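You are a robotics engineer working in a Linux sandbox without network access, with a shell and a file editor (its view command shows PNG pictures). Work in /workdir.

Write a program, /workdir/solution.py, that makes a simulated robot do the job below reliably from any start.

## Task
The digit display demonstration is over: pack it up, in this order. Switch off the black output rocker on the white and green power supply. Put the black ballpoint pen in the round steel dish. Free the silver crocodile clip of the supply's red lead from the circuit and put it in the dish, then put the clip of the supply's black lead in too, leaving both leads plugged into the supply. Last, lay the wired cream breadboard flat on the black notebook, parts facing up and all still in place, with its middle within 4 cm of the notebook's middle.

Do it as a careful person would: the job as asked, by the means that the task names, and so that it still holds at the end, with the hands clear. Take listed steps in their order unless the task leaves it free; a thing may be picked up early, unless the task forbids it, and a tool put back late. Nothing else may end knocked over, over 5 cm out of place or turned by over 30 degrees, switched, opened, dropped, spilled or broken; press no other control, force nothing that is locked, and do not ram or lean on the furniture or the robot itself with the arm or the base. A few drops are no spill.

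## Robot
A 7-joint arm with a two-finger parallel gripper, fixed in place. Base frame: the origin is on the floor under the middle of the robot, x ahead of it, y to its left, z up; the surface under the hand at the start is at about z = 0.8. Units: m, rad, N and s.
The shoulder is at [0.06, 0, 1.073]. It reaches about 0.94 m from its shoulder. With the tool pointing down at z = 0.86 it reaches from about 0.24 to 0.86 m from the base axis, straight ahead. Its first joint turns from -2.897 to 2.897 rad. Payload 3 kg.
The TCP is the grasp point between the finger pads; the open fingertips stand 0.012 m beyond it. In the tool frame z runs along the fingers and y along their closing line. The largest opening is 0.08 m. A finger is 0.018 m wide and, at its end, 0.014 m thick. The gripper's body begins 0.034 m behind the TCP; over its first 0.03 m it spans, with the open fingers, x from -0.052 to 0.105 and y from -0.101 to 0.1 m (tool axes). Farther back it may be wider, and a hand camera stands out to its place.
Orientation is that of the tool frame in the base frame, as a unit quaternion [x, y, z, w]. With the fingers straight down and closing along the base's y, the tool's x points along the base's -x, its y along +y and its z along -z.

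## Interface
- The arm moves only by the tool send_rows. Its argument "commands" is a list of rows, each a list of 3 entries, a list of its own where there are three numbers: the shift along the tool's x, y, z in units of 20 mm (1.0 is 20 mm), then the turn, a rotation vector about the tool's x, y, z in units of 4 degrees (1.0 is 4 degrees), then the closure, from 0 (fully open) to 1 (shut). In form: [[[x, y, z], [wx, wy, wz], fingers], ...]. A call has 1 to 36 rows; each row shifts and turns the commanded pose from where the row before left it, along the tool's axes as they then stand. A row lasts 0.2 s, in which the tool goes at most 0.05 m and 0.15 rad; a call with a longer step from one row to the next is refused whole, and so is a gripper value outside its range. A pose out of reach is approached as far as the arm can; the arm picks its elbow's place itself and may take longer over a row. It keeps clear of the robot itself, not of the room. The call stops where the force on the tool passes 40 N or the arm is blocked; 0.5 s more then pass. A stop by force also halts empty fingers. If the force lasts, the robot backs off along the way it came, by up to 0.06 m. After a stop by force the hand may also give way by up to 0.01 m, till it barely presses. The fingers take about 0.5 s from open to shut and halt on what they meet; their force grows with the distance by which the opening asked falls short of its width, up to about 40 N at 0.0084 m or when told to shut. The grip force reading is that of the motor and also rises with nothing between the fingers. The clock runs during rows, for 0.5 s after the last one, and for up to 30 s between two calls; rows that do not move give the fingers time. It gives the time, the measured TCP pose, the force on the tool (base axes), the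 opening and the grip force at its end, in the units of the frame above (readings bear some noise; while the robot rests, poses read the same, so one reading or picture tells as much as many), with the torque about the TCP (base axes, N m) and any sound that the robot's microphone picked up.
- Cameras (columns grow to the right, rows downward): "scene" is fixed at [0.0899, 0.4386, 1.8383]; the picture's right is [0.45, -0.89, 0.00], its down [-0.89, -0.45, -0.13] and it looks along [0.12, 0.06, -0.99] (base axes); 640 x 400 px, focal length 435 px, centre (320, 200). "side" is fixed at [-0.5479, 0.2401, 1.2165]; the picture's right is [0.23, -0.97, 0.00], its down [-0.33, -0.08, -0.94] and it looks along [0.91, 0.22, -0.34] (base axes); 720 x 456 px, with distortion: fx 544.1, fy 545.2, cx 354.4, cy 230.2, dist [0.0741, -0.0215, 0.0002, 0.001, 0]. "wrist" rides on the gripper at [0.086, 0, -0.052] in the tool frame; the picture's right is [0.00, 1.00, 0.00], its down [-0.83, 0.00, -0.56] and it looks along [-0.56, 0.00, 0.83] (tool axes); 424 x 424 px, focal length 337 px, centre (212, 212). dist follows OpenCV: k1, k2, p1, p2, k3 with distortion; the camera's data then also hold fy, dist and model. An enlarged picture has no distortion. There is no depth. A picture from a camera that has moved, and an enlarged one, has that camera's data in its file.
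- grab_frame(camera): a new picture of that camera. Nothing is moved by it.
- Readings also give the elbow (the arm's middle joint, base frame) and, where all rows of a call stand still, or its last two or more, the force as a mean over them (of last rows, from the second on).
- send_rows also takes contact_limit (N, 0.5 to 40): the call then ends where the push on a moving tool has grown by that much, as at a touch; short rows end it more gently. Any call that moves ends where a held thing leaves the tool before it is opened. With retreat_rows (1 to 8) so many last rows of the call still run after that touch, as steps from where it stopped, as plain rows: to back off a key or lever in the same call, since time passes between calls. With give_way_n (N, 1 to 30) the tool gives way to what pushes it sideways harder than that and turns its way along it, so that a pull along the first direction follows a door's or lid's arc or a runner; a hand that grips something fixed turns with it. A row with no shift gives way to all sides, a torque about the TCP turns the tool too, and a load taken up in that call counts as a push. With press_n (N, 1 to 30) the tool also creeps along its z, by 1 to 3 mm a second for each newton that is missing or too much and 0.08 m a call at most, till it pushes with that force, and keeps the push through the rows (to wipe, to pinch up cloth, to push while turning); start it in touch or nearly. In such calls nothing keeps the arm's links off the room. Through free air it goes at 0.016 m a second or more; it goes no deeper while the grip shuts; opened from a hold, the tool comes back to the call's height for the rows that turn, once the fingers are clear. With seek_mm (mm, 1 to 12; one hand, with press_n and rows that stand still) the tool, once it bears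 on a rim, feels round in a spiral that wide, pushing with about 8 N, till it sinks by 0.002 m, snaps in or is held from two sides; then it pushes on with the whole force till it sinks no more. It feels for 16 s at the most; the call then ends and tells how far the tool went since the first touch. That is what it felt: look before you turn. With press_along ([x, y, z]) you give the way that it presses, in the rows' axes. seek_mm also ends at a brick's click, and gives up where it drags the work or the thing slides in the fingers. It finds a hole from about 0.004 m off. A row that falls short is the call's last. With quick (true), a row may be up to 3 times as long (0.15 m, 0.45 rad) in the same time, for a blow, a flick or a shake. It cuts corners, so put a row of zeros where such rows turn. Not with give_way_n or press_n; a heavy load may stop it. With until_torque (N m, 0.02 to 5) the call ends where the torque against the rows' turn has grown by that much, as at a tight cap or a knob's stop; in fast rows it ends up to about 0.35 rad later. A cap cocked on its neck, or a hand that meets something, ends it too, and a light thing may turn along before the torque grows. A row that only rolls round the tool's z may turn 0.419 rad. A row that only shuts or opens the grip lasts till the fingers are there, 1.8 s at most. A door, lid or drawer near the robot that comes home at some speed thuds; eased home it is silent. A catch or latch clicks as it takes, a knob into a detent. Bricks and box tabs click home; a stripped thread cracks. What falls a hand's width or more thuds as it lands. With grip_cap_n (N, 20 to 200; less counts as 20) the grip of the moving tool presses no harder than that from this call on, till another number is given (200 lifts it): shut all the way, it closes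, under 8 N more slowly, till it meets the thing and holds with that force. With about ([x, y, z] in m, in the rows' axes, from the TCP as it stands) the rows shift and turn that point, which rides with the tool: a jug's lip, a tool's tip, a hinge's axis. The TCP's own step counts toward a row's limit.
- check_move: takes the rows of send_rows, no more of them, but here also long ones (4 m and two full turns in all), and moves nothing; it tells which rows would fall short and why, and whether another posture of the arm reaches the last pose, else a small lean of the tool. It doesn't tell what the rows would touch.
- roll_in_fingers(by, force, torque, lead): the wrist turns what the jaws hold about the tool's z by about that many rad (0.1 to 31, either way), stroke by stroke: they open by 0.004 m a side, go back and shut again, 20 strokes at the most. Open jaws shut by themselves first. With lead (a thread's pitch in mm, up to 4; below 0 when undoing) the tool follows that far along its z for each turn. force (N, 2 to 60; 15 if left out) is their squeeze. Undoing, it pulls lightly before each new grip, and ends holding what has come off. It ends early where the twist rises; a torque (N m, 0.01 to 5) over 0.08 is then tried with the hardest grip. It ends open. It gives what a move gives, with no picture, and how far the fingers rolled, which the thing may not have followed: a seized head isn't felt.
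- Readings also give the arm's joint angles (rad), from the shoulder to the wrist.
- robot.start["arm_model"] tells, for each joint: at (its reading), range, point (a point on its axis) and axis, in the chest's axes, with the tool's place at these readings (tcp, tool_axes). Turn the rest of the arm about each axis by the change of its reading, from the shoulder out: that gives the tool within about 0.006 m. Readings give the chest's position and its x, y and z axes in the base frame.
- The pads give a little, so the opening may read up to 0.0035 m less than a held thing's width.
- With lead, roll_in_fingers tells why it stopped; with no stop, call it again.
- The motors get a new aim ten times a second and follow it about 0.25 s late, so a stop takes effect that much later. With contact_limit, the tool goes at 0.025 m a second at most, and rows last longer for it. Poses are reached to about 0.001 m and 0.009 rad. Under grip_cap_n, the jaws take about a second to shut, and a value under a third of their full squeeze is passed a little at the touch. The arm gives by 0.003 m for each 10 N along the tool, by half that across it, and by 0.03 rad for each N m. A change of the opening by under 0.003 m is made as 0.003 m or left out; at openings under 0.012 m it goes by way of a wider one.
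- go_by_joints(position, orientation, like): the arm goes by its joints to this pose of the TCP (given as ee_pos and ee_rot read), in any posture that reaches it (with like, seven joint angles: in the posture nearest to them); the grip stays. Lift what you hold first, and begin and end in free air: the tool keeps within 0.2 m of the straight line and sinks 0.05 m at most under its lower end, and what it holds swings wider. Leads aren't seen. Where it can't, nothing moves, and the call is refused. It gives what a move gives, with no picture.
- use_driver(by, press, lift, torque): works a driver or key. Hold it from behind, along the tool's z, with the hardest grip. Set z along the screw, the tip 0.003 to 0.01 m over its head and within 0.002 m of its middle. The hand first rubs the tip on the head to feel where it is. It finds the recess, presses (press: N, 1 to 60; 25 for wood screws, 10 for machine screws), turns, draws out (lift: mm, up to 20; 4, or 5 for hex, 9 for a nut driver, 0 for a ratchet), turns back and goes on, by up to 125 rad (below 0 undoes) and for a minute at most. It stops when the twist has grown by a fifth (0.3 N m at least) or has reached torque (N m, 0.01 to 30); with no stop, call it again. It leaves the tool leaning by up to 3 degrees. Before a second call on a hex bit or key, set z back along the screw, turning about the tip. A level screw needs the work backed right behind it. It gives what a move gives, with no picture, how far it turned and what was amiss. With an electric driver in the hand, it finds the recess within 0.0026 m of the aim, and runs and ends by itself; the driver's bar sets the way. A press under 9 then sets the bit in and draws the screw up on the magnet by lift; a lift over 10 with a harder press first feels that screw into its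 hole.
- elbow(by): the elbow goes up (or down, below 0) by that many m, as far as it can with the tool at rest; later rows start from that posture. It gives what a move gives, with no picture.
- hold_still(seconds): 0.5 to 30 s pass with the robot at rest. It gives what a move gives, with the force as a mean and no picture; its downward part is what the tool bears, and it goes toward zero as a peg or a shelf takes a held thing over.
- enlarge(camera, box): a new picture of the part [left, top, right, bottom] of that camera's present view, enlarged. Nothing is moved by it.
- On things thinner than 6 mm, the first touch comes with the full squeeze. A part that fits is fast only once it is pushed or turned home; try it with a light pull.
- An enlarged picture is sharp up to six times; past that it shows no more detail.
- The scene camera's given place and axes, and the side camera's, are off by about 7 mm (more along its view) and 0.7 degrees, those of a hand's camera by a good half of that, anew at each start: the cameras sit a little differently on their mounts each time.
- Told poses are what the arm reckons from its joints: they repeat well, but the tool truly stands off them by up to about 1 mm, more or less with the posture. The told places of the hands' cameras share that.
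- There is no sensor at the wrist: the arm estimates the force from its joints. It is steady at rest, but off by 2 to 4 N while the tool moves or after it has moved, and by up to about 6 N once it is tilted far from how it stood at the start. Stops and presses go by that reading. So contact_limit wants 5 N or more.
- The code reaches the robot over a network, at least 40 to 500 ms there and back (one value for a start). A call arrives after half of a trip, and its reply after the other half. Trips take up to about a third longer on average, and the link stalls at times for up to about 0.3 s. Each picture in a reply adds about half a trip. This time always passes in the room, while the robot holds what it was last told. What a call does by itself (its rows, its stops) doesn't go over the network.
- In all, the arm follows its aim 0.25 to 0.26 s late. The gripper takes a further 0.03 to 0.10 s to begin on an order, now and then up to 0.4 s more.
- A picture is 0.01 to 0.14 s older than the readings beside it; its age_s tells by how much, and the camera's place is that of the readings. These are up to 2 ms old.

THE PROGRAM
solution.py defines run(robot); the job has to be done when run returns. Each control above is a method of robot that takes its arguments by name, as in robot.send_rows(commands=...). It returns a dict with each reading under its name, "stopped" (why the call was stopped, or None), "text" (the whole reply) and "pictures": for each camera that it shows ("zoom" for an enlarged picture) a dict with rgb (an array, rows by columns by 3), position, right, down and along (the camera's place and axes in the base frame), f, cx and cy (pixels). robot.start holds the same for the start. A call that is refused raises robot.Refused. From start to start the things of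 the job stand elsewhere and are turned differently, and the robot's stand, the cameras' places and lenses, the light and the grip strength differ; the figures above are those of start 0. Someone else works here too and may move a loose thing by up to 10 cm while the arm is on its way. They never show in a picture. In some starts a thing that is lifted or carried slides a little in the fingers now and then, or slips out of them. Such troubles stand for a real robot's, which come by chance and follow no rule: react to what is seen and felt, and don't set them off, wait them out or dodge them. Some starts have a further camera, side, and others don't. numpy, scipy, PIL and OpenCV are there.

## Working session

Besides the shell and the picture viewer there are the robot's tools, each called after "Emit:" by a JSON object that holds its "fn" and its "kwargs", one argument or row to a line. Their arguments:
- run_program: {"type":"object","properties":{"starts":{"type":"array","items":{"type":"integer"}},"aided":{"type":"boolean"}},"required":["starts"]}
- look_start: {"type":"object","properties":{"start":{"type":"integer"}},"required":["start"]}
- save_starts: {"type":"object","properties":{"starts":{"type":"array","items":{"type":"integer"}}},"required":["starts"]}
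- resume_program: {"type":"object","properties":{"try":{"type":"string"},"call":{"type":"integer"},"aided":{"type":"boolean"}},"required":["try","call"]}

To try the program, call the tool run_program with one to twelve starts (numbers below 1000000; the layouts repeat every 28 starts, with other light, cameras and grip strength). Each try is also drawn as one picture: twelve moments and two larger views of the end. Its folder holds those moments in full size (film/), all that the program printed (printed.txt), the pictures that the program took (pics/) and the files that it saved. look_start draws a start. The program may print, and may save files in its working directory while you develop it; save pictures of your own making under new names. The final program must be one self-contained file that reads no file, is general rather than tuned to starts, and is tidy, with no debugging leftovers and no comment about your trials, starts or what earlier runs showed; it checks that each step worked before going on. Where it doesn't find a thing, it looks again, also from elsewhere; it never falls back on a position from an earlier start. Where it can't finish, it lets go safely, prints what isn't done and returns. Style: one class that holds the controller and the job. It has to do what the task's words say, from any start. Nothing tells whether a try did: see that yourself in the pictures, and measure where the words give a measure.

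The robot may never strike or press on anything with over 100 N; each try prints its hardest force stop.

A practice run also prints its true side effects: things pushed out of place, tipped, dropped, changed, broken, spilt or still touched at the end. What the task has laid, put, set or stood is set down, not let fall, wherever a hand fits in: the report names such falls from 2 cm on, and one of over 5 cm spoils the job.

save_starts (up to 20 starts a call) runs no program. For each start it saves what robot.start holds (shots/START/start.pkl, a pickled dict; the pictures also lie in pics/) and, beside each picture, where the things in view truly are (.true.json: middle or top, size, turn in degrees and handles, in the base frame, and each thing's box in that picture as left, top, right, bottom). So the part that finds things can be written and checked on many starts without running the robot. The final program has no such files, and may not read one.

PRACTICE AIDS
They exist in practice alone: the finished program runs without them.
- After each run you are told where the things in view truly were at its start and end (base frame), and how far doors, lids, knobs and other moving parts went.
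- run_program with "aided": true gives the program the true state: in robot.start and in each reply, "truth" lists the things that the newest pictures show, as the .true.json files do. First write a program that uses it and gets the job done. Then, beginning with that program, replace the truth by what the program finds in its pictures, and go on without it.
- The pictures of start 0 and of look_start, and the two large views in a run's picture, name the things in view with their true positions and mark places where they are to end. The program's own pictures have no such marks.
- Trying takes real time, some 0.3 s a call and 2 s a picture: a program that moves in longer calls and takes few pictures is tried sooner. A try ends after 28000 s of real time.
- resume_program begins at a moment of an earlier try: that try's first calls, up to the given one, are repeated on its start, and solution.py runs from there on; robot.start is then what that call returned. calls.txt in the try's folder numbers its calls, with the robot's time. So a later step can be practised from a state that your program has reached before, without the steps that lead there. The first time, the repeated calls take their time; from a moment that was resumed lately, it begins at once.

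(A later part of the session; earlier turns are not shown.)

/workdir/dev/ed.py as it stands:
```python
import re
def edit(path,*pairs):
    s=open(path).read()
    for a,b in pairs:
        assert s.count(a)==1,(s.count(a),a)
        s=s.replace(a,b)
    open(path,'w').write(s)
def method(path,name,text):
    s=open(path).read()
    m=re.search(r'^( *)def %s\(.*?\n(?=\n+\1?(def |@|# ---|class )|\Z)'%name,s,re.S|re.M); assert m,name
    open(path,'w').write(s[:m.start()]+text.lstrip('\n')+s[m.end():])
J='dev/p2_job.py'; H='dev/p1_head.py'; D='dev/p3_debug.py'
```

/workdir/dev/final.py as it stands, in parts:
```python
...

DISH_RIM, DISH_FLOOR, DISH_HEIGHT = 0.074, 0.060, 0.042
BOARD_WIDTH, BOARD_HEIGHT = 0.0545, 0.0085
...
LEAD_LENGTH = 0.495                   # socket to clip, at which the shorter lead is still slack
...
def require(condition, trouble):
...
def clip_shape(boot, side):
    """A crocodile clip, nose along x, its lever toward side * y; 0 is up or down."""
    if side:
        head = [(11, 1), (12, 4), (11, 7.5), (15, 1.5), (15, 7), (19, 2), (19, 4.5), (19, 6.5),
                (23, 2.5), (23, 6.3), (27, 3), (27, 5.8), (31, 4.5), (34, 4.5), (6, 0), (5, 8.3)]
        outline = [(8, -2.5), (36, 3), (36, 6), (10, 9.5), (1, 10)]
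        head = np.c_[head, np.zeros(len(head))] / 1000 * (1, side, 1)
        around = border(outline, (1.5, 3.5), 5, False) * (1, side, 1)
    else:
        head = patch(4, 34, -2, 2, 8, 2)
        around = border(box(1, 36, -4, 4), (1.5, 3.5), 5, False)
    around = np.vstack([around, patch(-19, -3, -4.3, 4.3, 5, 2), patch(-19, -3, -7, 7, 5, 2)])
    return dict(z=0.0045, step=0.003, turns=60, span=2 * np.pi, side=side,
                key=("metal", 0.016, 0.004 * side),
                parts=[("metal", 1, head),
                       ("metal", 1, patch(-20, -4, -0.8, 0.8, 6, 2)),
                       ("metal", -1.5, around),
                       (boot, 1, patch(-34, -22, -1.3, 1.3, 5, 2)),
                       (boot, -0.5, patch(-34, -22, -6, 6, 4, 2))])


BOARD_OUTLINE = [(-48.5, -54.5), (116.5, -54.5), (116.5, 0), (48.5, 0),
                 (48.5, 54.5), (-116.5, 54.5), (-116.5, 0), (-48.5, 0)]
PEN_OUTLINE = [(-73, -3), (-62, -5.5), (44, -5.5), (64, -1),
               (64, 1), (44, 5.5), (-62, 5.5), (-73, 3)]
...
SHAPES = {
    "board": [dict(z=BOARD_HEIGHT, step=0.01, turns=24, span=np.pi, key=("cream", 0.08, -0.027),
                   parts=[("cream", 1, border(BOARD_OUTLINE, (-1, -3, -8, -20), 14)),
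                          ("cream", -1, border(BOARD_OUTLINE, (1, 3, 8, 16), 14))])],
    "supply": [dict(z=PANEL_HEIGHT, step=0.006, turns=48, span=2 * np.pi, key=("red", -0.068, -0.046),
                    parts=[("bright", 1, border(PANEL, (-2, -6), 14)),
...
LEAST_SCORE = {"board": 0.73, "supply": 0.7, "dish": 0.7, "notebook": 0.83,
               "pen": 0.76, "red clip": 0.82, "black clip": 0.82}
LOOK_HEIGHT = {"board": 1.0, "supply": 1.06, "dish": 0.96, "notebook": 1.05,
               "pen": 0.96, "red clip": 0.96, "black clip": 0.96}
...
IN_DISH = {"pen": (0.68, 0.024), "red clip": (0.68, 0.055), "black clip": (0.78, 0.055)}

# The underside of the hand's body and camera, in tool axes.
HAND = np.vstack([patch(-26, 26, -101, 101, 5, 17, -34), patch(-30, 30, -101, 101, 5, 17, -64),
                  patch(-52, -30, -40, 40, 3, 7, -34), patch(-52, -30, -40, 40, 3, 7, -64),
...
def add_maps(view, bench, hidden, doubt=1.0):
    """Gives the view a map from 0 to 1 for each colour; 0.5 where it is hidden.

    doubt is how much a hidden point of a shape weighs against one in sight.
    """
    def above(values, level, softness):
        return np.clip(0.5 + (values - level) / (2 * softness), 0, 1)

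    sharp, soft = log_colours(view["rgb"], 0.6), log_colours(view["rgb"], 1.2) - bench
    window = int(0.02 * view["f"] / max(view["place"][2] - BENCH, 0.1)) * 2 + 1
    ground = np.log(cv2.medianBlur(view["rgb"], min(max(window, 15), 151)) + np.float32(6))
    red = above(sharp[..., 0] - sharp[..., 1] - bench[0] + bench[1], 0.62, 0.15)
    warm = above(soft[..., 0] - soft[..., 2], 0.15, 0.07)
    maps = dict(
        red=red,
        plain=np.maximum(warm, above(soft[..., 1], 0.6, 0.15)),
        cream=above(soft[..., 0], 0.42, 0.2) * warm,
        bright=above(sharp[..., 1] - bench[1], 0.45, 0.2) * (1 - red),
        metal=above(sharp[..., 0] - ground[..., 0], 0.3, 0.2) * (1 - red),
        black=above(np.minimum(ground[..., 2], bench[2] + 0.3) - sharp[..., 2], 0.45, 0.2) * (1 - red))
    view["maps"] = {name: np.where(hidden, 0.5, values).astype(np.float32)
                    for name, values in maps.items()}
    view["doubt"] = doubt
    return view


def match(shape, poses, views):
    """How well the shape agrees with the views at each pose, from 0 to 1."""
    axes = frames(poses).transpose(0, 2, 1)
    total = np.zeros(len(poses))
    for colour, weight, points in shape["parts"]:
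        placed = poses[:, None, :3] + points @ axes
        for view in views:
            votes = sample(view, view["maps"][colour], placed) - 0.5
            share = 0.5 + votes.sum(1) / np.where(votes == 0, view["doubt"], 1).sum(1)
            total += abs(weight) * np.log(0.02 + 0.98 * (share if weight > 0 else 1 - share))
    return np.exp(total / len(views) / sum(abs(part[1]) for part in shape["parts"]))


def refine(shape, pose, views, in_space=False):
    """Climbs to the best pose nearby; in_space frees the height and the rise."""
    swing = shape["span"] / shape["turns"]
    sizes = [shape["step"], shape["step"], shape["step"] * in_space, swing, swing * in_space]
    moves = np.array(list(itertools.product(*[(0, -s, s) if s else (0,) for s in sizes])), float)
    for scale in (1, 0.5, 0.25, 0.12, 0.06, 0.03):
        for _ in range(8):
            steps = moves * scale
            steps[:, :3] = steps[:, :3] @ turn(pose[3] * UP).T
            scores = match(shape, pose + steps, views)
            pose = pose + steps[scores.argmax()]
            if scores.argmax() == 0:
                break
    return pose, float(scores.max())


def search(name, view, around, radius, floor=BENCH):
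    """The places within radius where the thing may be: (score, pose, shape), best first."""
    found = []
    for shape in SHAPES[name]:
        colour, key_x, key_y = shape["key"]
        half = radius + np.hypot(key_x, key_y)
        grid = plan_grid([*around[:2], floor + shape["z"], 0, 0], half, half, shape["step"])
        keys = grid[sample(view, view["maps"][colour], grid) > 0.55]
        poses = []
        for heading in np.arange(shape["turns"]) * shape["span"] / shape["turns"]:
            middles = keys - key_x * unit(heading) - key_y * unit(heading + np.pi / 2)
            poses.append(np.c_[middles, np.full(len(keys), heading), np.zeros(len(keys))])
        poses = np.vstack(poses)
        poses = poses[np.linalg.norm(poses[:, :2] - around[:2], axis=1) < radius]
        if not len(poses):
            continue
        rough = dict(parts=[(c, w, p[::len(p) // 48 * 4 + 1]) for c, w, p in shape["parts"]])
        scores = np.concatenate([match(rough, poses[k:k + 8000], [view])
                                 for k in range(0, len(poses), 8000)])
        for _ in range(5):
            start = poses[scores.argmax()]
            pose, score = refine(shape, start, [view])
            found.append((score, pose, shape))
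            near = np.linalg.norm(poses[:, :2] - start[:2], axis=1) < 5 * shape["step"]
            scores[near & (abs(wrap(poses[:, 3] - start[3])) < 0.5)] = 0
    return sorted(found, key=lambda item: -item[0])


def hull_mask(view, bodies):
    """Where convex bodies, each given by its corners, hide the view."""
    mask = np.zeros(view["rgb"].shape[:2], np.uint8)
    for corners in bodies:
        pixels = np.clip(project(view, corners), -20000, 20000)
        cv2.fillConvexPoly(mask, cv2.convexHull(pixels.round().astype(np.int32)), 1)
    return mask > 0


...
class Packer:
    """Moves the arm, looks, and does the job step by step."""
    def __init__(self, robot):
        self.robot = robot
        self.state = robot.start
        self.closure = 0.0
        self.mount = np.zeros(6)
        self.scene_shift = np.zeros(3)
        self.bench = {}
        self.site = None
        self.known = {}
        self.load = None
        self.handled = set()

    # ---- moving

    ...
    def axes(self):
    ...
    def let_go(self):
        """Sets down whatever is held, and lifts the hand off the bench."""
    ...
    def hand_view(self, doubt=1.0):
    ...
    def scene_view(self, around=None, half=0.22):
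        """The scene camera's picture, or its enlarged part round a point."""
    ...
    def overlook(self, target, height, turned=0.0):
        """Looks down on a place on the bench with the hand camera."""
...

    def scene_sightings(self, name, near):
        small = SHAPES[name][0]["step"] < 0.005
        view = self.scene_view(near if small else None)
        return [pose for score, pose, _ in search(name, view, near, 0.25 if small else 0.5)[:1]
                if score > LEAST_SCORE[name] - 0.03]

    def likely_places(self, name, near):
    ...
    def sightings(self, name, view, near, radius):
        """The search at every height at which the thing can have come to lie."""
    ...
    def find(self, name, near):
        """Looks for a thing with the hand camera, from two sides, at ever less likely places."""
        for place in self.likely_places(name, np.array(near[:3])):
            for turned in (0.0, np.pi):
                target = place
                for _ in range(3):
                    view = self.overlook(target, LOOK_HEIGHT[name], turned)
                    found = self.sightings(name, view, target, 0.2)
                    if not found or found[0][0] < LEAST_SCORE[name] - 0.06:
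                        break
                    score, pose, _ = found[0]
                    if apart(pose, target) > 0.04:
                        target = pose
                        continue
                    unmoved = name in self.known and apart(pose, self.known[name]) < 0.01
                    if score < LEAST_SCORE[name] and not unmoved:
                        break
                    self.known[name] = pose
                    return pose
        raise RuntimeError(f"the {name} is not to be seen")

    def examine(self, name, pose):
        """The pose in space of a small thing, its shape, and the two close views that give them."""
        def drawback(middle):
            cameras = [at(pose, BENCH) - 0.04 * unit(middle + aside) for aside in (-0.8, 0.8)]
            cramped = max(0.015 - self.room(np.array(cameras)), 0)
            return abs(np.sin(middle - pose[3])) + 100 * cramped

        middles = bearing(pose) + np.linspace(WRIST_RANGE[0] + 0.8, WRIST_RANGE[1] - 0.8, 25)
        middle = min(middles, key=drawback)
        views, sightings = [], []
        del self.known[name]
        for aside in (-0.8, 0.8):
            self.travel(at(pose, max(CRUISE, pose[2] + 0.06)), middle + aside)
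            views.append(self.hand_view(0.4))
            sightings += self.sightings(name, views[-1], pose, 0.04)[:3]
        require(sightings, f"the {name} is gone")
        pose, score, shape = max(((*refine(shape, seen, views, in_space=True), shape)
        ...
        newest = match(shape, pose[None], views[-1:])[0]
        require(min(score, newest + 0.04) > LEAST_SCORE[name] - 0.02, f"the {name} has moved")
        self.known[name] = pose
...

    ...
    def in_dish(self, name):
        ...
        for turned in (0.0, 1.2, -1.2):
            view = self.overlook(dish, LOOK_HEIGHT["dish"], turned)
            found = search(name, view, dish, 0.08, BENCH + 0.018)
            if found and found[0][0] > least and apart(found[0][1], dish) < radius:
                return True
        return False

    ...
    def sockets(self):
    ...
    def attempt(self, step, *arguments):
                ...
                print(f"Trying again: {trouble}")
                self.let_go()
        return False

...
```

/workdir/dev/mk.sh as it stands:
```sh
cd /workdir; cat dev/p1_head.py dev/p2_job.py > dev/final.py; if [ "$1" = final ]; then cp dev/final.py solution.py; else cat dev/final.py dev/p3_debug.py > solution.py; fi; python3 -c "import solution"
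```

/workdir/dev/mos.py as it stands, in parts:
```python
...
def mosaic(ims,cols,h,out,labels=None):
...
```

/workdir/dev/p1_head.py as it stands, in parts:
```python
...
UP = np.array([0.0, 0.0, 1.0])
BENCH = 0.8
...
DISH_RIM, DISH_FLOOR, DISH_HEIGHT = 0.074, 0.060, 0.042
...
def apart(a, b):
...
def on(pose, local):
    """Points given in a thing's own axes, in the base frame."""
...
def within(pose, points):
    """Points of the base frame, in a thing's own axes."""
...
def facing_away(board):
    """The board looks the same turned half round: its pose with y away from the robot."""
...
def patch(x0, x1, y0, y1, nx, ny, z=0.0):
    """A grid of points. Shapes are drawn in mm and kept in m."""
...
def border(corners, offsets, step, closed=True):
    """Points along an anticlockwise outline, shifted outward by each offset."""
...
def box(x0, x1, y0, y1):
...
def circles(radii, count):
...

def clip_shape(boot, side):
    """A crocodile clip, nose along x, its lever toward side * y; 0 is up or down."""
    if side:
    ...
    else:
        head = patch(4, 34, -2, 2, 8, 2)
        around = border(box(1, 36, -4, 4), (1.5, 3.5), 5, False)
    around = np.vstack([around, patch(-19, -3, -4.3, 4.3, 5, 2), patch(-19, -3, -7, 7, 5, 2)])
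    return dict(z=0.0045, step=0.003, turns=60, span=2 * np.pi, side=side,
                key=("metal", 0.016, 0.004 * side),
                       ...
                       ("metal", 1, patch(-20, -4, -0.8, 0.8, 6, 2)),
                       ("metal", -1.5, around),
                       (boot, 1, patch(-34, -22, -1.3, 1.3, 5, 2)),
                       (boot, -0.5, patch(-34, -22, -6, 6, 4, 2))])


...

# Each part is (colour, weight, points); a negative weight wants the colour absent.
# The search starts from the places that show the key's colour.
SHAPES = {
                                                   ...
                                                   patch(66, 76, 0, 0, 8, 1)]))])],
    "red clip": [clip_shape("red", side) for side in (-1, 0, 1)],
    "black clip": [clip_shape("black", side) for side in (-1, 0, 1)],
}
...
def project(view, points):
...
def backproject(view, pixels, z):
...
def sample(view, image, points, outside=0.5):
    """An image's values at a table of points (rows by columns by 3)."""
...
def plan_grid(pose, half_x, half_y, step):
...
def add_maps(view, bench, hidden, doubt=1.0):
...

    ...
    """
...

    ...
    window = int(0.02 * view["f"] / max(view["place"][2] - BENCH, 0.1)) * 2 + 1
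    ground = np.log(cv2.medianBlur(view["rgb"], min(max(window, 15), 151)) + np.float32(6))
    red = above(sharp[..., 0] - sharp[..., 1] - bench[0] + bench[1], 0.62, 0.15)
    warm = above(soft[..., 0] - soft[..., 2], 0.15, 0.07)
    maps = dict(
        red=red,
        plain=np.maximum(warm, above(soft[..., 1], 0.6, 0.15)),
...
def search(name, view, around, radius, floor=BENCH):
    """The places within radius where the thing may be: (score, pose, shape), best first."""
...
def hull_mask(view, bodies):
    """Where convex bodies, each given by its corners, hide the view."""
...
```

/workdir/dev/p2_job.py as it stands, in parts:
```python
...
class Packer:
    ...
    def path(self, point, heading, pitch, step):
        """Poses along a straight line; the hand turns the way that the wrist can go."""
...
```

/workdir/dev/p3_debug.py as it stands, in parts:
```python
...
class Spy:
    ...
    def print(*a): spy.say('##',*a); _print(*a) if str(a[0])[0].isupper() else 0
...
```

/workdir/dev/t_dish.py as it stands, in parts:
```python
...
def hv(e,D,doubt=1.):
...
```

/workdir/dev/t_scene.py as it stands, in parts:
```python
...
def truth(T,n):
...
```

```bash
cd /workdir && cat > dev/mkclipset.py <<'E'
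# collects wrist pictures with the black clip on the bench in view
from t_dish import *
out=[]
for f in sorted(glob.glob('runs/0[01]*/data.pkl')):
    try: D=pickle.load(open(f,'rb'))
    except Exception as ex: print(f,ex); continue
    seen=set()
    for i,e in enumerate(D['log']):
        if e['cam']!='wrist' or 'black lead alligator clip' not in e['T'] or 'known' not in e or 'dish' not in e['known'] or 'take_clip' not in e['who']: continue
        c=np.array(e['T']['black lead alligator clip']['centre']); r=np.array(e['T']['red lead alligator clip']['centre'])
        d=e['known']['dish']
        if apart(r,d)>.07 or apart(c,d)<.07: continue
        key=tuple(np.round(np.r_[np.array(e['state']['ee_pos'])/.03,np.abs(e['state']['ee_rot'])/.15]))
        if key in seen: continue
        seen.add(key)
        out.append((f.split('/')[1]+':%d'%i,e,dict(mount=D['mount'],bench=D['bench'])))
print(len(out)); pickle.dump(out,open('/tmp/clipset.pkl','wb'))
from collections import Counter; print(Counter(o[0].split(':')[0] for o in out))
E
python3 dev/mkclipset.py; cat dev/t_scene.py | head -30; cat dev/mos.py
```

```text
import pickle,glob,sys,json,time; sys.path.insert(0,'dev')
from p1_head import *
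N={'board':('wired breadboard',0,180),'supply':None,'dish':('steel parts dish',0,1),'notebook':('notebook',90,180),'pen':('ballpoint pen',180,360),'red clip':('red lead alligator clip',90,360),'black clip':('black lead alligator clip',90,360)}
def truth(T,n):
    b=T['wired breadboard']
    if n=='supply': return on([*b['centre'],b['yaw']*DEG,0],[-.365,.142,0]),b['yaw'],360
    t=T[N[n][0]]; return np.array(t['centre']),t['yaw']+N[n][1],N[n][2]
if __name__=='__main__':
  R={n:[] for n in sys.argv[1:]}
  for d in sorted(glob.glob('shots/*'),key=lambda s:int(s[6:])):
    s=pickle.load(open(d+'/start.pkl','rb')); T={t['name']:t for f in glob.glob(d+'/pics/*.true.json') for t in json.load(open(f))['things']}
    v=as_view(s['pictures']['scene']); add_maps(v,bench_colour(v['rgb']),arm_mask(v,np.array(s['ee_pos']),Rotation.from_quat(s['ee_rot']).as_matrix(),np.array(s['elbow'])))
    for n in R:
        t0=time.time(); F=search(n,v,SHOULDER,1.05 if n in('supply','board') else .85); P,yaw,per=truth(T,n)
        good=[f for f in F if apart(f[1],P)<.05]; bad=[f for f in F if apart(f[1],P)>=.05]
        g=good[0][0] if good else 0; b=bad[0][0] if bad else 0
        e=(good[0][1][3]/DEG-yaw+per/2)%per-per/2 if good else 0
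        R[n].append((g,b,apart(good[0][1],P) if good else 0,abs(e),time.time()-t0))
        if g<b+.04 or abs(e)>8: print(d,n,'good %.2f bad %.2f dyaw %.0f'%(g,b,e))
  for n,r in R.items(): print(n,'min/5/med/95/max (good,bad,err,yaw,t)\n',np.percentile(r,[0,5,50,95,100],axis=0).T.round(3).tolist())
import sys,cv2,numpy as np
def mosaic(ims,cols,h,out,labels=None):
    ims=[cv2.resize(i,(int(i.shape[1]*h/i.shape[0]),h),interpolation=cv2.INTER_CUBIC if h>i.shape[0] else cv2.INTER_AREA) for i in ims]
    w=max(i.shape[1] for i in ims); rows=-(-len(ims)//cols)
    M=np.zeros((rows*h,cols*w,3),np.uint8)
    for k,i in enumerate(ims):
        if i.ndim==2: i=cv2.cvtColor(i,cv2.COLOR_GRAY2BGR)
        i=np.ascontiguousarray(i)
        if labels: cv2.putText(i,str(labels[k]),(3,13),0,.45,(0,255,255),1)
        M[k//cols*h:k//cols*h+h,k%cols*w:k%cols*w+i.shape[1]]=i
    cv2.imwrite(out,M)
if __name__=='__main__':
    fs=sys.argv[3:]
    mosaic([cv2.imread(f) for f in fs],int(sys.argv[1]),int(sys.argv[2]),'/tmp/m.png',[f.replace('runs/','').replace('pics/','').replace('_start','s')[-24:-4] for f in fs])Traceback (most recent call last):
  File "/workdir/dev/mkclipset.py", line 8, in <module>
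    for i,e in enumerate(D['log']):
                         ~^^^^^^^
KeyError: 'log'
```

```bash
cd /workdir && sed -i "s/    seen=set()/    seen=set()\n    if 'log' not in D: continue/" dev/mkclipset.py && python3 dev/mkclipset.py
```

```text
88
Counter({'011_start103': 43, '011_start108': 30, '011_start86': 6, '011_start104': 3, '011_start106': 3, '011_start98': 3})
```

```bash
cd /workdir && cat > dev/t_clip.py <<'E'
from t_dish import *
import p1_head
S=pickle.load(open('/tmp/clipset.pkl','rb'))
def prep(e,D,var):
    v=hv(e,D,var.get('doubt',1.)); K=e['known']; M=v['maps']
    if var.get('things'):
        rim=circles((76,),24); 
        bodies=[on(K['dish'],np.vstack([rim,circles((66,),24)-DISH_HEIGHT*UP])),on(K['supply'],np.vstack([patch(-98,98,-75,75,2,2),patch(-98,98,-75,75,2,2,-66)]))]
        bodies=[b for b in bodies if ((b-v['place'])@v['axes'][:,2]).min()>.01]
        h=hull_mask(v,bodies)
        for k in M: M[k][h]=.5
    if var.get('red'):
        h=cv2.dilate((M['red']>.6).astype('u1'),np.ones((3,3),'u1'))>0
        M['metal'][h]=.5; M['black'][h]=.5
    if var.get('black'):
        M['metal'][M['black']>.7]=.5
    return v
if __name__=='__main__':
  for var in eval(sys.argv[1]):
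    R={}
    for n,e,D in S:
        v=prep(e,D,var); c=np.array(e['T']['black lead alligator clip']['centre'])
        mid=backproject(v,[212,190],BENCH); px=project(v,c); vis=(px>40).all() and (px<384).all()
        F=search('black clip',v,c if vis else mid,.2)
        if var.get('front'): F=[f for f in F if within(facing_away(e['known']['board']),f[1][:3])[1]<.04 and apart(f[1],e['known']['board'])>.075]
        g=max([f[0] for f in F if apart(f[1],c)<.008],default=0); B=[f for f in F if apart(f[1],c)>.03]
        R.setdefault(n.split(':')[0],[]).append((g if vis else np.nan,B[0][0] if B else 0,n,B[0][1][:2].round(3) if B else 0))
    print(var)
    for k,r in R.items():
        g=np.array([x[0] for x in r]); w=max(r,key=lambda x:x[1]); print('  ',k,'true',np.nanpercentile(g,[0,25,50,75,100]).round(2),'false %.2f'%w[1],w[2],w[3])
E
time python3 dev/t_clip.py "[{},dict(things=1,front=1),dict(things=1,front=1,red=1,doubt=.4),dict(things=1,front=1,red=1,black=1,doubt=.4)]"
```

```text
{}
   011_start103 true [0.   0.67 0.73 0.79 0.93] false 0.85 011_start103:56 [0.25  0.369]
   011_start104 true [0.93 0.93 0.93 0.93 0.93] false 0.66 011_start104:33 [-0.077  0.905]
   011_start106 true [0.91 0.94 0.96 0.97 0.97] false 0.54 011_start106:38 [0.112 0.459]
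   011_start108 true [0.   0.7  0.75 0.8  0.94] false 0.81 011_start108:152 [0.128 0.476]
   011_start86 true [0.87 0.89 0.93 0.95 0.98] false 0.79 011_start86:36 [0.433 0.245]
   011_start98 true [0.86 0.88 0.9  0.92 0.93] false 0.64 011_start98:32 [0.342 0.715]
{'things': 1, 'front': 1}
   011_start103 true [0.   0.68 0.8  0.81 0.93] false 0.79 011_start103:55 [0.156 0.106]
   011_start104 true [0.93 0.93 0.93 0.93 0.93] false 0.59 011_start104:33 [0.271 0.813]
   011_start106 true [0.91 0.94 0.96 0.97 0.97] false 0.54 011_start106:38 [0.112 0.459]
   011_start108 true [0.   0.71 0.76 0.8  0.94] false 0.78 011_start108:63 [0.292 0.222]
   011_start86 true [0.87 0.89 0.93 0.95 0.98] false 0.64 011_start86:36 [0.433 0.248]
   011_start98 true [0.86 0.88 0.9  0.92 0.93] false 0.63 011_start98:32 [0.273 0.773]
{'things': 1, 'front': 1, 'red': 1, 'doubt': 0.4}
   011_start103 true [0.65 0.71 0.77 0.82 0.93] false 0.79 011_start103:55 [0.156 0.106]
   011_start104 true [0.93 0.93 0.93 0.93 0.93] false 0.60 011_start104:33 [0.27  0.812]
   011_start106 true [0.91 0.93 0.96 0.96 0.97] false 0.64 011_start106:37 [0.073 0.596]
   011_start108 true [0.78 0.83 0.84 0.85 0.91] false 0.78 011_start108:71 [0.695 0.536]
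   011_start86 true [0.87 0.88 0.92 0.95 0.98] false 0.70 011_start86:36 [0.432 0.248]
   011_start98 true [0.86 0.88 0.9  0.92 0.93] false 0.63 011_start98:32 [0.273 0.773]
{'things': 1, 'front': 1, 'red': 1, 'black': 1, 'doubt': 0.4}
   011_start103 true [0.61 0.71 0.77 0.82 0.93] false 0.79 011_start103:55 [0.156 0.106]
   011_start104 true [0.92 0.92 0.92 0.93 0.93] false 0.67 011_start104:33 [0.066 0.731]
   011_start106 true [0.93 0.94 0.95 0.95 0.96] false 0.75 011_start106:39 [0.082 0.6  ]
   011_start108 true [0.78 0.81 0.84 0.85 0.9 ] false 0.78 011_start108:63 [0.287 0.219]
   011_start86 true [0.84 0.89 0.94 0.95 0.97] false 0.73 011_start86:34 [0.444 0.466]
   011_start98 true [0.86 0.87 0.89 0.9  0.92] false 0.71 011_start98:33 [0.123 0.677]
real	1m29.332s
user	1m29.047s
sys	0m1.403s
```

```bash
cd /workdir && cat > dev/v_clip.py <<'E'
from t_clip import *
var=dict(things=1,front=1,red=1,doubt=.4); ims=[];L=[]
def tile(v,f,lab):
    g=plan_grid(f[1],.05,.025,.0003); a=sample(v,v['rgb'],g,0)[...,::-1].copy()
    m=np.dstack([sample(v,v['maps'][k],g) for k in('black','metal','red')]); ims.append(np.vstack([a,(m*255).astype('u1')])); L.append(lab)
for n,e,D in S:
    if sys.argv[1] not in n: continue
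    v=prep(e,D,var); c=np.array(e['T']['black lead alligator clip']['centre'])
    mid=backproject(v,[212,190],BENCH); px=project(v,c); vis=(px>40).all() and (px<384).all()
    F=search('black clip',v,c if vis else mid,.2)
    F=[f for f in F if within(facing_away(e['known']['board']),f[1][:3])[1]<.04 and apart(f[1],e['known']['board'])>.075]
    G=[f for f in F if apart(f[1],c)<.008]; B=[f for f in F if apart(f[1],c)>.03]
    if vis and G: tile(v,G[0],'%s T %.2f s%d'%(n[9:],G[0][0],G[0][2]['side']))
    if B and B[0][0]>.75: tile(v,B[0],'%s F %.2f'%(n[9:],B[0][0]))
mosaic(ims[:35],7,240,'/tmp/m.png',L)
E
python3 dev/v_clip.py 103
```

```text
(no output)
```

View /tmp/m.png

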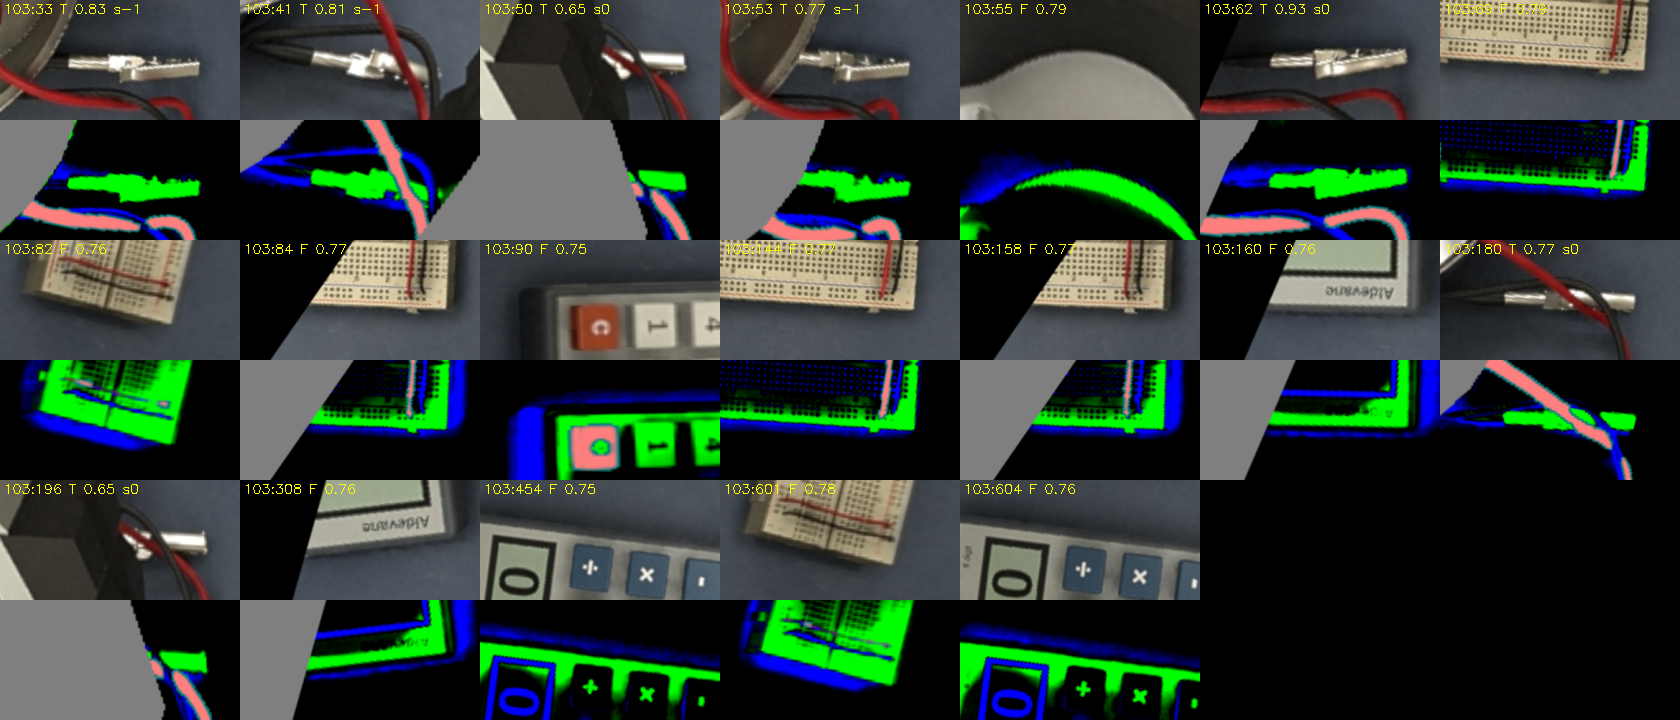

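```bash
cd /workdir && cp dev/p1_head.py dev/p1_v11.py && cp dev/p2_job.py dev/p2_v11.py && python3 - <<'E'
import sys; sys.path.insert(0,'dev')
from ed import *
edit(H,('''def clip_shape(boot, side):
    """A crocodile clip, nose along x, its lever toward side * y; 0 is up or down."""''','''def clip_shape(boot, side, up):
    """A crocodile clip, nose along x, its lever toward (0, side, up)."""'''),
('''        head = patch(4, 34, -2, 2, 8, 2)
        around = border(box(1, 36, -4, 4), (1.5, 3.5), 5, False)
''','''        head = patch(5, 34, -2, 2, 8, 2, 4.5 * up)
        outline = [(1, -6.5), (36, -4), (36, 4), (1, 6.5)]
        around = border(outline, (1.5, 3.5), 5, False) + 0.0045 * up * UP
'''),
('''    "red clip": [clip_shape("red", side) for side in (-1, 0, 1)],
    "black clip": [clip_shape("black", side) for side in (-1, 0, 1)],''','''    "red clip": [clip_shape("red", *lever) for lever in LEVERS],
    "black clip": [clip_shape("black", *lever) for lever in LEVERS],'''),
('''
# Each part is (colour''','''LEVERS = ((-1, 0), (1, 0), (0, 1), (0, -1))

# Each part is (colour'''),
('''    ground = np.log(cv2.medianBlur(view["rgb"], min(max(window, 15), 151)) + np.float32(6))
''','''    ground = np.log(cv2.medianBlur(view["rgb"], min(max(window, 15), 151)) + np.float32(6))
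    disc = cv2.getStructuringElement(cv2.MORPH_ELLIPSE, (window // 5 * 2 + 1,) * 2)
    broad = cv2.morphologyEx(cv2.medianBlur(view["rgb"][..., 0], window // 16 * 2 + 1), cv2.MORPH_OPEN, disc)
    ground[..., 0] = np.maximum(ground[..., 0], np.log(broad + np.float32(6)))
'''))
E
time python3 dev/t_clip.py "[{},dict(red=1,doubt=.6),dict(things=1,front=1,red=1,doubt=.4),dict(things=1,front=1,red=1,black=1,doubt=.4)]"; python3 dev/v_clip.py 10
```

```text
{}
   011_start103 true [0.61 0.67 0.79 0.81 0.94] false 0.87 011_start103:56 [0.251 0.37 ]
   011_start104 true [0.93 0.93 0.93 0.93 0.93] false 0.59 011_start104:33 [0.271 0.813]
   011_start106 true [0.91 0.94 0.96 0.97 0.97] false 0.53 011_start106:38 [0.076 0.455]
   011_start108 true [0.   0.71 0.76 0.8  0.94] false 0.84 011_start108:152 [0.128 0.475]
   011_start86 true [0.87 0.91 0.94 0.95 0.98] false 0.80 011_start86:38 [0.382 0.278]
   011_start98 true [0.86 0.88 0.9  0.92 0.93] false 0.62 011_start98:32 [0.29  0.817]
{'red': 1, 'doubt': 0.6}
   011_start103 true [0.63 0.68 0.79 0.81 0.94] false 0.87 011_start103:56 [0.251 0.37 ]
   011_start104 true [0.93 0.93 0.93 0.93 0.93] false 0.60 011_start104:33 [0.27  0.812]
   011_start106 true [0.91 0.93 0.96 0.96 0.96] false 0.64 011_start106:37 [0.07  0.601]
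   011_start108 true [0.75 0.8  0.82 0.83 0.89] false 0.81 011_start108:152 [0.128 0.475]
   011_start86 true [0.86 0.9  0.94 0.95 0.98] false 0.82 011_start86:38 [0.382 0.278]
   011_start98 true [0.86 0.88 0.9  0.92 0.93] false 0.63 011_start98:32 [0.339 0.708]
{'things': 1, 'front': 1, 'red': 1, 'doubt': 0.4}
   011_start103 true [0.65 0.71 0.82 0.83 0.94] false 0.77 011_start103:158 [0.497 0.673]
   011_start104 true [0.93 0.93 0.93 0.93 0.93] false 0.60 011_start104:33 [0.27  0.812]
   011_start106 true [0.91 0.93 0.96 0.96 0.97] false 0.64 011_start106:37 [0.07  0.601]
   011_start108 true [0.78 0.83 0.84 0.85 0.91] false 0.80 011_start108:71 [0.695 0.535]
   011_start86 true [0.87 0.9  0.94 0.95 0.98] false 0.69 011_start86:36 [0.43 0.25]
   011_start98 true [0.86 0.88 0.9  0.92 0.93] false 0.65 011_start98:32 [0.333 0.69 ]
{'things': 1, 'front': 1, 'red': 1, 'black': 1, 'doubt': 0.4}
   011_start103 true [0.65 0.71 0.82 0.83 0.94] false 0.77 011_start103:158 [0.498 0.676]
   011_start104 true [0.92 0.93 0.93 0.93 0.93] false 0.67 011_start104:33 [0.066 0.731]
   011_start106 true [0.95 0.95 0.95 0.96 0.96] false 0.75 011_start106:39 [0.082 0.6  ]
   011_start108 true [0.78 0.81 0.84 0.85 0.9 ] false 0.78 011_start108:71 [0.695 0.535]
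   011_start86 true [0.84 0.89 0.94 0.95 0.97] false 0.73 011_start86:34 [0.444 0.466]
   011_start98 true [0.86 0.87 0.89 0.9  0.92] false 0.71 011_start98:33 [0.123 0.677]
real	1m30.901s
user	1m30.791s
sys	0m0.843s
```

View /tmp/m.png

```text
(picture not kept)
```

```bash
cd /workdir && python3 - <<'E'
import sys; sys.path.insert(0,'dev')
from ed import *
edit(H,('''    disc = cv2.getStructuringElement(cv2.MORPH_ELLIPSE, (window // 5 * 2 + 1,) * 2)
    broad = cv2.morphologyEx(cv2.medianBlur(view["rgb"][..., 0], window // 16 * 2 + 1), cv2.MORPH_OPEN, disc)
    ground[..., 0] = np.maximum(ground[..., 0], np.log(broad + np.float32(6)))
''',''),
('''                       ("metal", -1.5, around),
''','''                       ("metal", -1.5, around),
                       ("metal", -0.7, beyond),
'''),
('''    return dict(z=0.0045, step''','''    beyond = np.vstack([patch(39, 48, 3 * side - 2, 5 * side + 2, 4, 3, 4.5 * up), patch(-35, -26, -2, 2, 4, 3)])
    return dict(z=0.0045, step'''))
E
time python3 dev/t_clip.py "[dict(red=1,doubt=.4),dict(things=1,front=1,red=1,doubt=.4)]"; python3 dev/v_clip.py 103
```

```text
{'red': 1, 'doubt': 0.4}
   011_start103 true [0.   0.67 0.75 0.81 0.95] false 0.88 011_start103:56 [0.251 0.369]
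   011_start104 true [0.93 0.93 0.93 0.94 0.94] false 0.67 011_start104:33 [-0.078  0.903]
   011_start106 true [0.92 0.94 0.96 0.97 0.97] false 0.64 011_start106:37 [0.078 0.593]
   011_start108 true [0.79 0.83 0.85 0.86 0.92] false 0.84 011_start108:53 [0.169 0.355]
   011_start86 true [0.88 0.91 0.94 0.96 0.98] false 0.84 011_start86:38 [0.382 0.278]
   011_start98 true [0.87 0.9  0.92 0.93 0.94] false 0.69 011_start98:32 [0.337 0.769]
{'things': 1, 'front': 1, 'red': 1, 'doubt': 0.4}
   011_start103 true [0.67 0.73 0.83 0.84 0.95] false 0.82 011_start103:55 [0.156 0.106]
   011_start104 true [0.93 0.94 0.94 0.94 0.94] false 0.55 011_start104:34 [0.276 0.789]
   011_start106 true [0.92 0.94 0.96 0.97 0.97] false 0.64 011_start106:37 [0.078 0.593]
   011_start108 true [0.79 0.84 0.86 0.86 0.92] false 0.81 011_start108:63 [0.288 0.223]
   011_start86 true [0.88 0.91 0.94 0.96 0.98] false 0.73 011_start86:36 [0.432 0.248]
   011_start98 true [0.87 0.9  0.92 0.93 0.94] false 0.67 011_start98:32 [0.273 0.773]
real	1m20.185s
user	1m19.118s
sys	0m2.692s
```

```bash
cd /workdir && python3 - <<'E'
import sys; sys.path.insert(0,'dev')
from ed import *
edit(H,('''                       ("metal", -0.7, beyond),
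''',''),
('''    beyond = np.vstack([patch(39, 48, 3 * side - 2, 5 * side + 2, 4, 3, 4.5 * up), patch(-35, -26, -2, 2, 4, 3)])
''',''),
('span=2 * np.pi, side=side,','span=2 * np.pi, side=side, doubt=0.4,'),
('DISH_RIM, DISH_FLOOR, DISH_HEIGHT = 0.074, 0.060, 0.042','DISH_RIM, DISH_HEIGHT = 0.074, 0.042'),
('"pen": 0.76, "red clip": 0.82, "black clip": 0.82}','"pen": 0.76, "red clip": 0.8, "black clip": 0.8}'),
('''
# The underside of the hand''','''
# Corners of the room that each thing takes up, in its own axes.
BODIES = {"supply": np.vstack([patch(-98, 98, -75, 75, 2, 2, z) for z in (0, -66)]),
          "dish": np.vstack([circles((76,), 24), circles((66,), 24) - DISH_HEIGHT * UP]),
          "board": border(BOARD_OUTLINE, (2,), 6),
          "pen": border(PEN_OUTLINE, (0,), 6),
          "red clip": patch(-35, 35, -6, 6, 2, 2)}

# The underside of the hand'''),
('''    view["maps"] = {name: np.where(hidden, 0.5, values).astype(np.float32)
                    for name, values in maps.items()}
    view["doubt"] = doubt
    return view
''','''    under_red_lead = cv2.dilate(red, np.ones((3, 3))) > 0.6
    maps["metal"][under_red_lead] = maps["black"][under_red_lead] = 0.5
    return hide(dict(view, maps=maps, doubt=doubt), hidden)


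def hide(view, hidden):
    return dict(view, maps={colour: np.where(hidden, 0.5, values).astype(np.float32)
                            for colour, values in view["maps"].items()})
'''),
('''ground[..., 0], 0.3, 0.2) * (1 - red),''','''ground[..., 0], 0.3, 0.2),'''),
('''sharp[..., 2], 0.45, 0.2) * (1 - red))''','''sharp[..., 2], 0.45, 0.2))'''),
('''            share = 0.5 + votes.sum(1) / np.where(votes == 0, view["doubt"], 1).sum(1)
''','''            doubt = min(view["doubt"], shape.get("doubt", 1))
            share = 0.5 + votes.sum(1) / np.where(votes == 0, doubt, 1).sum(1)
'''),
('rough = dict(parts=','rough = dict(shape, parts='),
('''        pixels = np.clip(project(view, corners), -20000, 20000)
        cv2.fillConvexPoly(mask, cv2.convexHull(pixels.round().astype(np.int32)), 1)
''','''        ahead = corners[(corners - view["place"]) @ view["axes"][:, 2] > 0.015]
        if len(ahead):
            cv2.fillConvexPoly(mask, cv2.convexHull(project(view, ahead).round().astype(np.int32)), 1)
'''))
edit(J,('''        self.handled = set()
''','''        self.handled = set()
        self.setbacks = 0
'''),
('''        small = SHAPES[name][0]["step"] < 0.005
        view = self.scene_view(near if small else None)
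        return [pose for score, pose, _ in search(name, view, near, 0.25 if small else 0.5)[:1]
                if score > LEAST_SCORE[name] - 0.03]
''','''        small = name in IN_DISH
        view = self.screened(name, self.scene_view(near if small else None))
        return [pose for score, pose, _ in search(name, view, near, 0.25 if small else 0.5)[:1]
                if score > LEAST_SCORE[name] - 0.03]
'''),
('''    def scene_sightings(''','''    def screened(self, name, view):
        """The view without the known things that may hide a small one, or pass for it."""
        if name not in IN_DISH:
            return view
        others = set(BODIES) & set(IN_DISH if name in self.handled else BODIES) & set(self.known)
        bodies = [on(self.known[other], BODIES[other]) for other in others - {name}]
        return hide(view, hull_mask(view, bodies))

    def leeway(self):
        """How much lower a score may be after setbacks, as for a thing that is partly covered."""
        return min(0.01 * self.setbacks, 0.04)

    def scene_sightings('''),
('''        return sorted(found, key=lambda item: -item[0])
''','''        if name.endswith("clip"):
            found = [item for item in found if apart(item[1], self.sockets()) < LEAD_LENGTH + 0.06]
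        return sorted(found, key=lambda item: -item[0])
'''),
('''        for place in self.likely_places(name, np.array(near[:3])):
''','''        least = LEAST_SCORE[name] - self.leeway()
        for place in self.likely_places(name, np.array(near[:3])):
'''),
('''                    view = self.overlook(target, LOOK_HEIGHT[name], turned)
                    found = self.sightings(name, view, target, 0.2)
                    if not found or found[0][0] < LEAST_SCORE[name] - 0.06:''','''                    view = self.screened(name, self.overlook(target, LOOK_HEIGHT[name], turned))
                    found = self.sightings(name, view, target, 0.2)
                    if not found or found[0][0] < least - 0.06:'''),
('if score < LEAST_SCORE[name] and not unmoved','if score < least and not unmoved'),
('abs(np.sin(middle - pose[3])) +','abs(np.sin(middle - pose[3] - self.setbacks)) +'),
('views.append(self.hand_view(0.4))','views.append(self.screened(name, self.hand_view(0.4)))'),
('''        require(min(score, newest + 0.04) > LEAST_SCORE[name] - 0.02, f"the {name} has moved")''','''        least = LEAST_SCORE[name] - 0.02 - self.leeway()
        require(min(score, newest + 0.04) > least, f"the {name} has moved")'''),
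('''            view = self.overlook(dish, LOOK_HEIGHT["dish"], turned)
''','''            view = self.screened(name, self.overlook(dish, LOOK_HEIGHT["dish"], turned))
'''),
('''found[0][0] > least and apart(found[0][1], dish) < radius:
''','''found[0][0] > least - self.leeway() and apart(found[0][1], dish) < radius:
                self.known[name] = found[0][1]
'''),
('''        for _ in range(8):
            try:''','''        self.setbacks = 0
        for _ in range(8):
            try:'''),
('''                self.let_go()
''','''                self.setbacks += 1
                self.let_go()
'''))
E
sh dev/mk.sh
cat > dev/t_in.py <<'E'
# in-dish scores over all recorded in_dish views
from t_dish import *
import final
R={}
for f in sorted(glob.glob('runs/%s/data.pkl'%sys.argv[1])):
    D=pickle.load(open(f,'rb')); seen={}
    for i,e in enumerate(D['log']):
        if 'in_dish' not in e['who'] or e['cam']!='wrist' or 'dish' not in e['known']: continue
        T=e['T']; d=e['known']['dish']; names=('pen','red clip','black clip'); inn=tuple(apart(truth(T,n)[0],d)<.06 for n in names)
        seen[inn]=seen.get(inn,0)+1
        if seen[inn]>1: continue
        p=final.Packer(type('R',(),dict(start={}))); p.handled=set(names); v=hv(e,D)
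        for n,q in zip(names,inn):
            F=search(n,p.screened(n,v),d,.08,BENCH+.018)
            if q and F: p.known[n]=F[0][1]
            if F and (q or apart(F[0][1],d)<IN_DISH[n][1]): R.setdefault((n,q),[]).append('%.2f'%F[0][0]+('(%.0f)'%(1000*apart(F[0][1],truth(T,n)[0])) if q else '')+'@'+f.split('start')[1][:-9])
for k in sorted(R): print(k,*sorted(R[k],reverse=not k[1])[:10])
E
python3 dev/t_in.py '01*'
```

```text
('black clip', False) 0.70@104 0.70@103 0.69@104 0.67@98 0.67@86 0.67@86 0.67@108 0.67@106 0.67@106
('black clip', True) 0.81(5)@98 0.82(3)@104 0.84(4)@106 0.89(3)@86
('pen', True) 0.80(1)@98 0.81(1)@104 0.81(3)@98 0.81(8)@103 0.82(1)@104 0.82(2)@98 0.82(3)@108 0.83(1)@104 0.83(2)@106 0.83(2)@108
('red clip', False) 0.67@86 0.67@108 0.67@106 0.67@103 0.65@98 0.64@104
('red clip', True) 0.75(5)@98 0.78(2)@108 0.78(3)@98 0.84(2)@106 0.85(2)@106 0.89(3)@103 0.94(2)@86 0.94(2)@86 0.99(2)@104 0.99(3)@104
```

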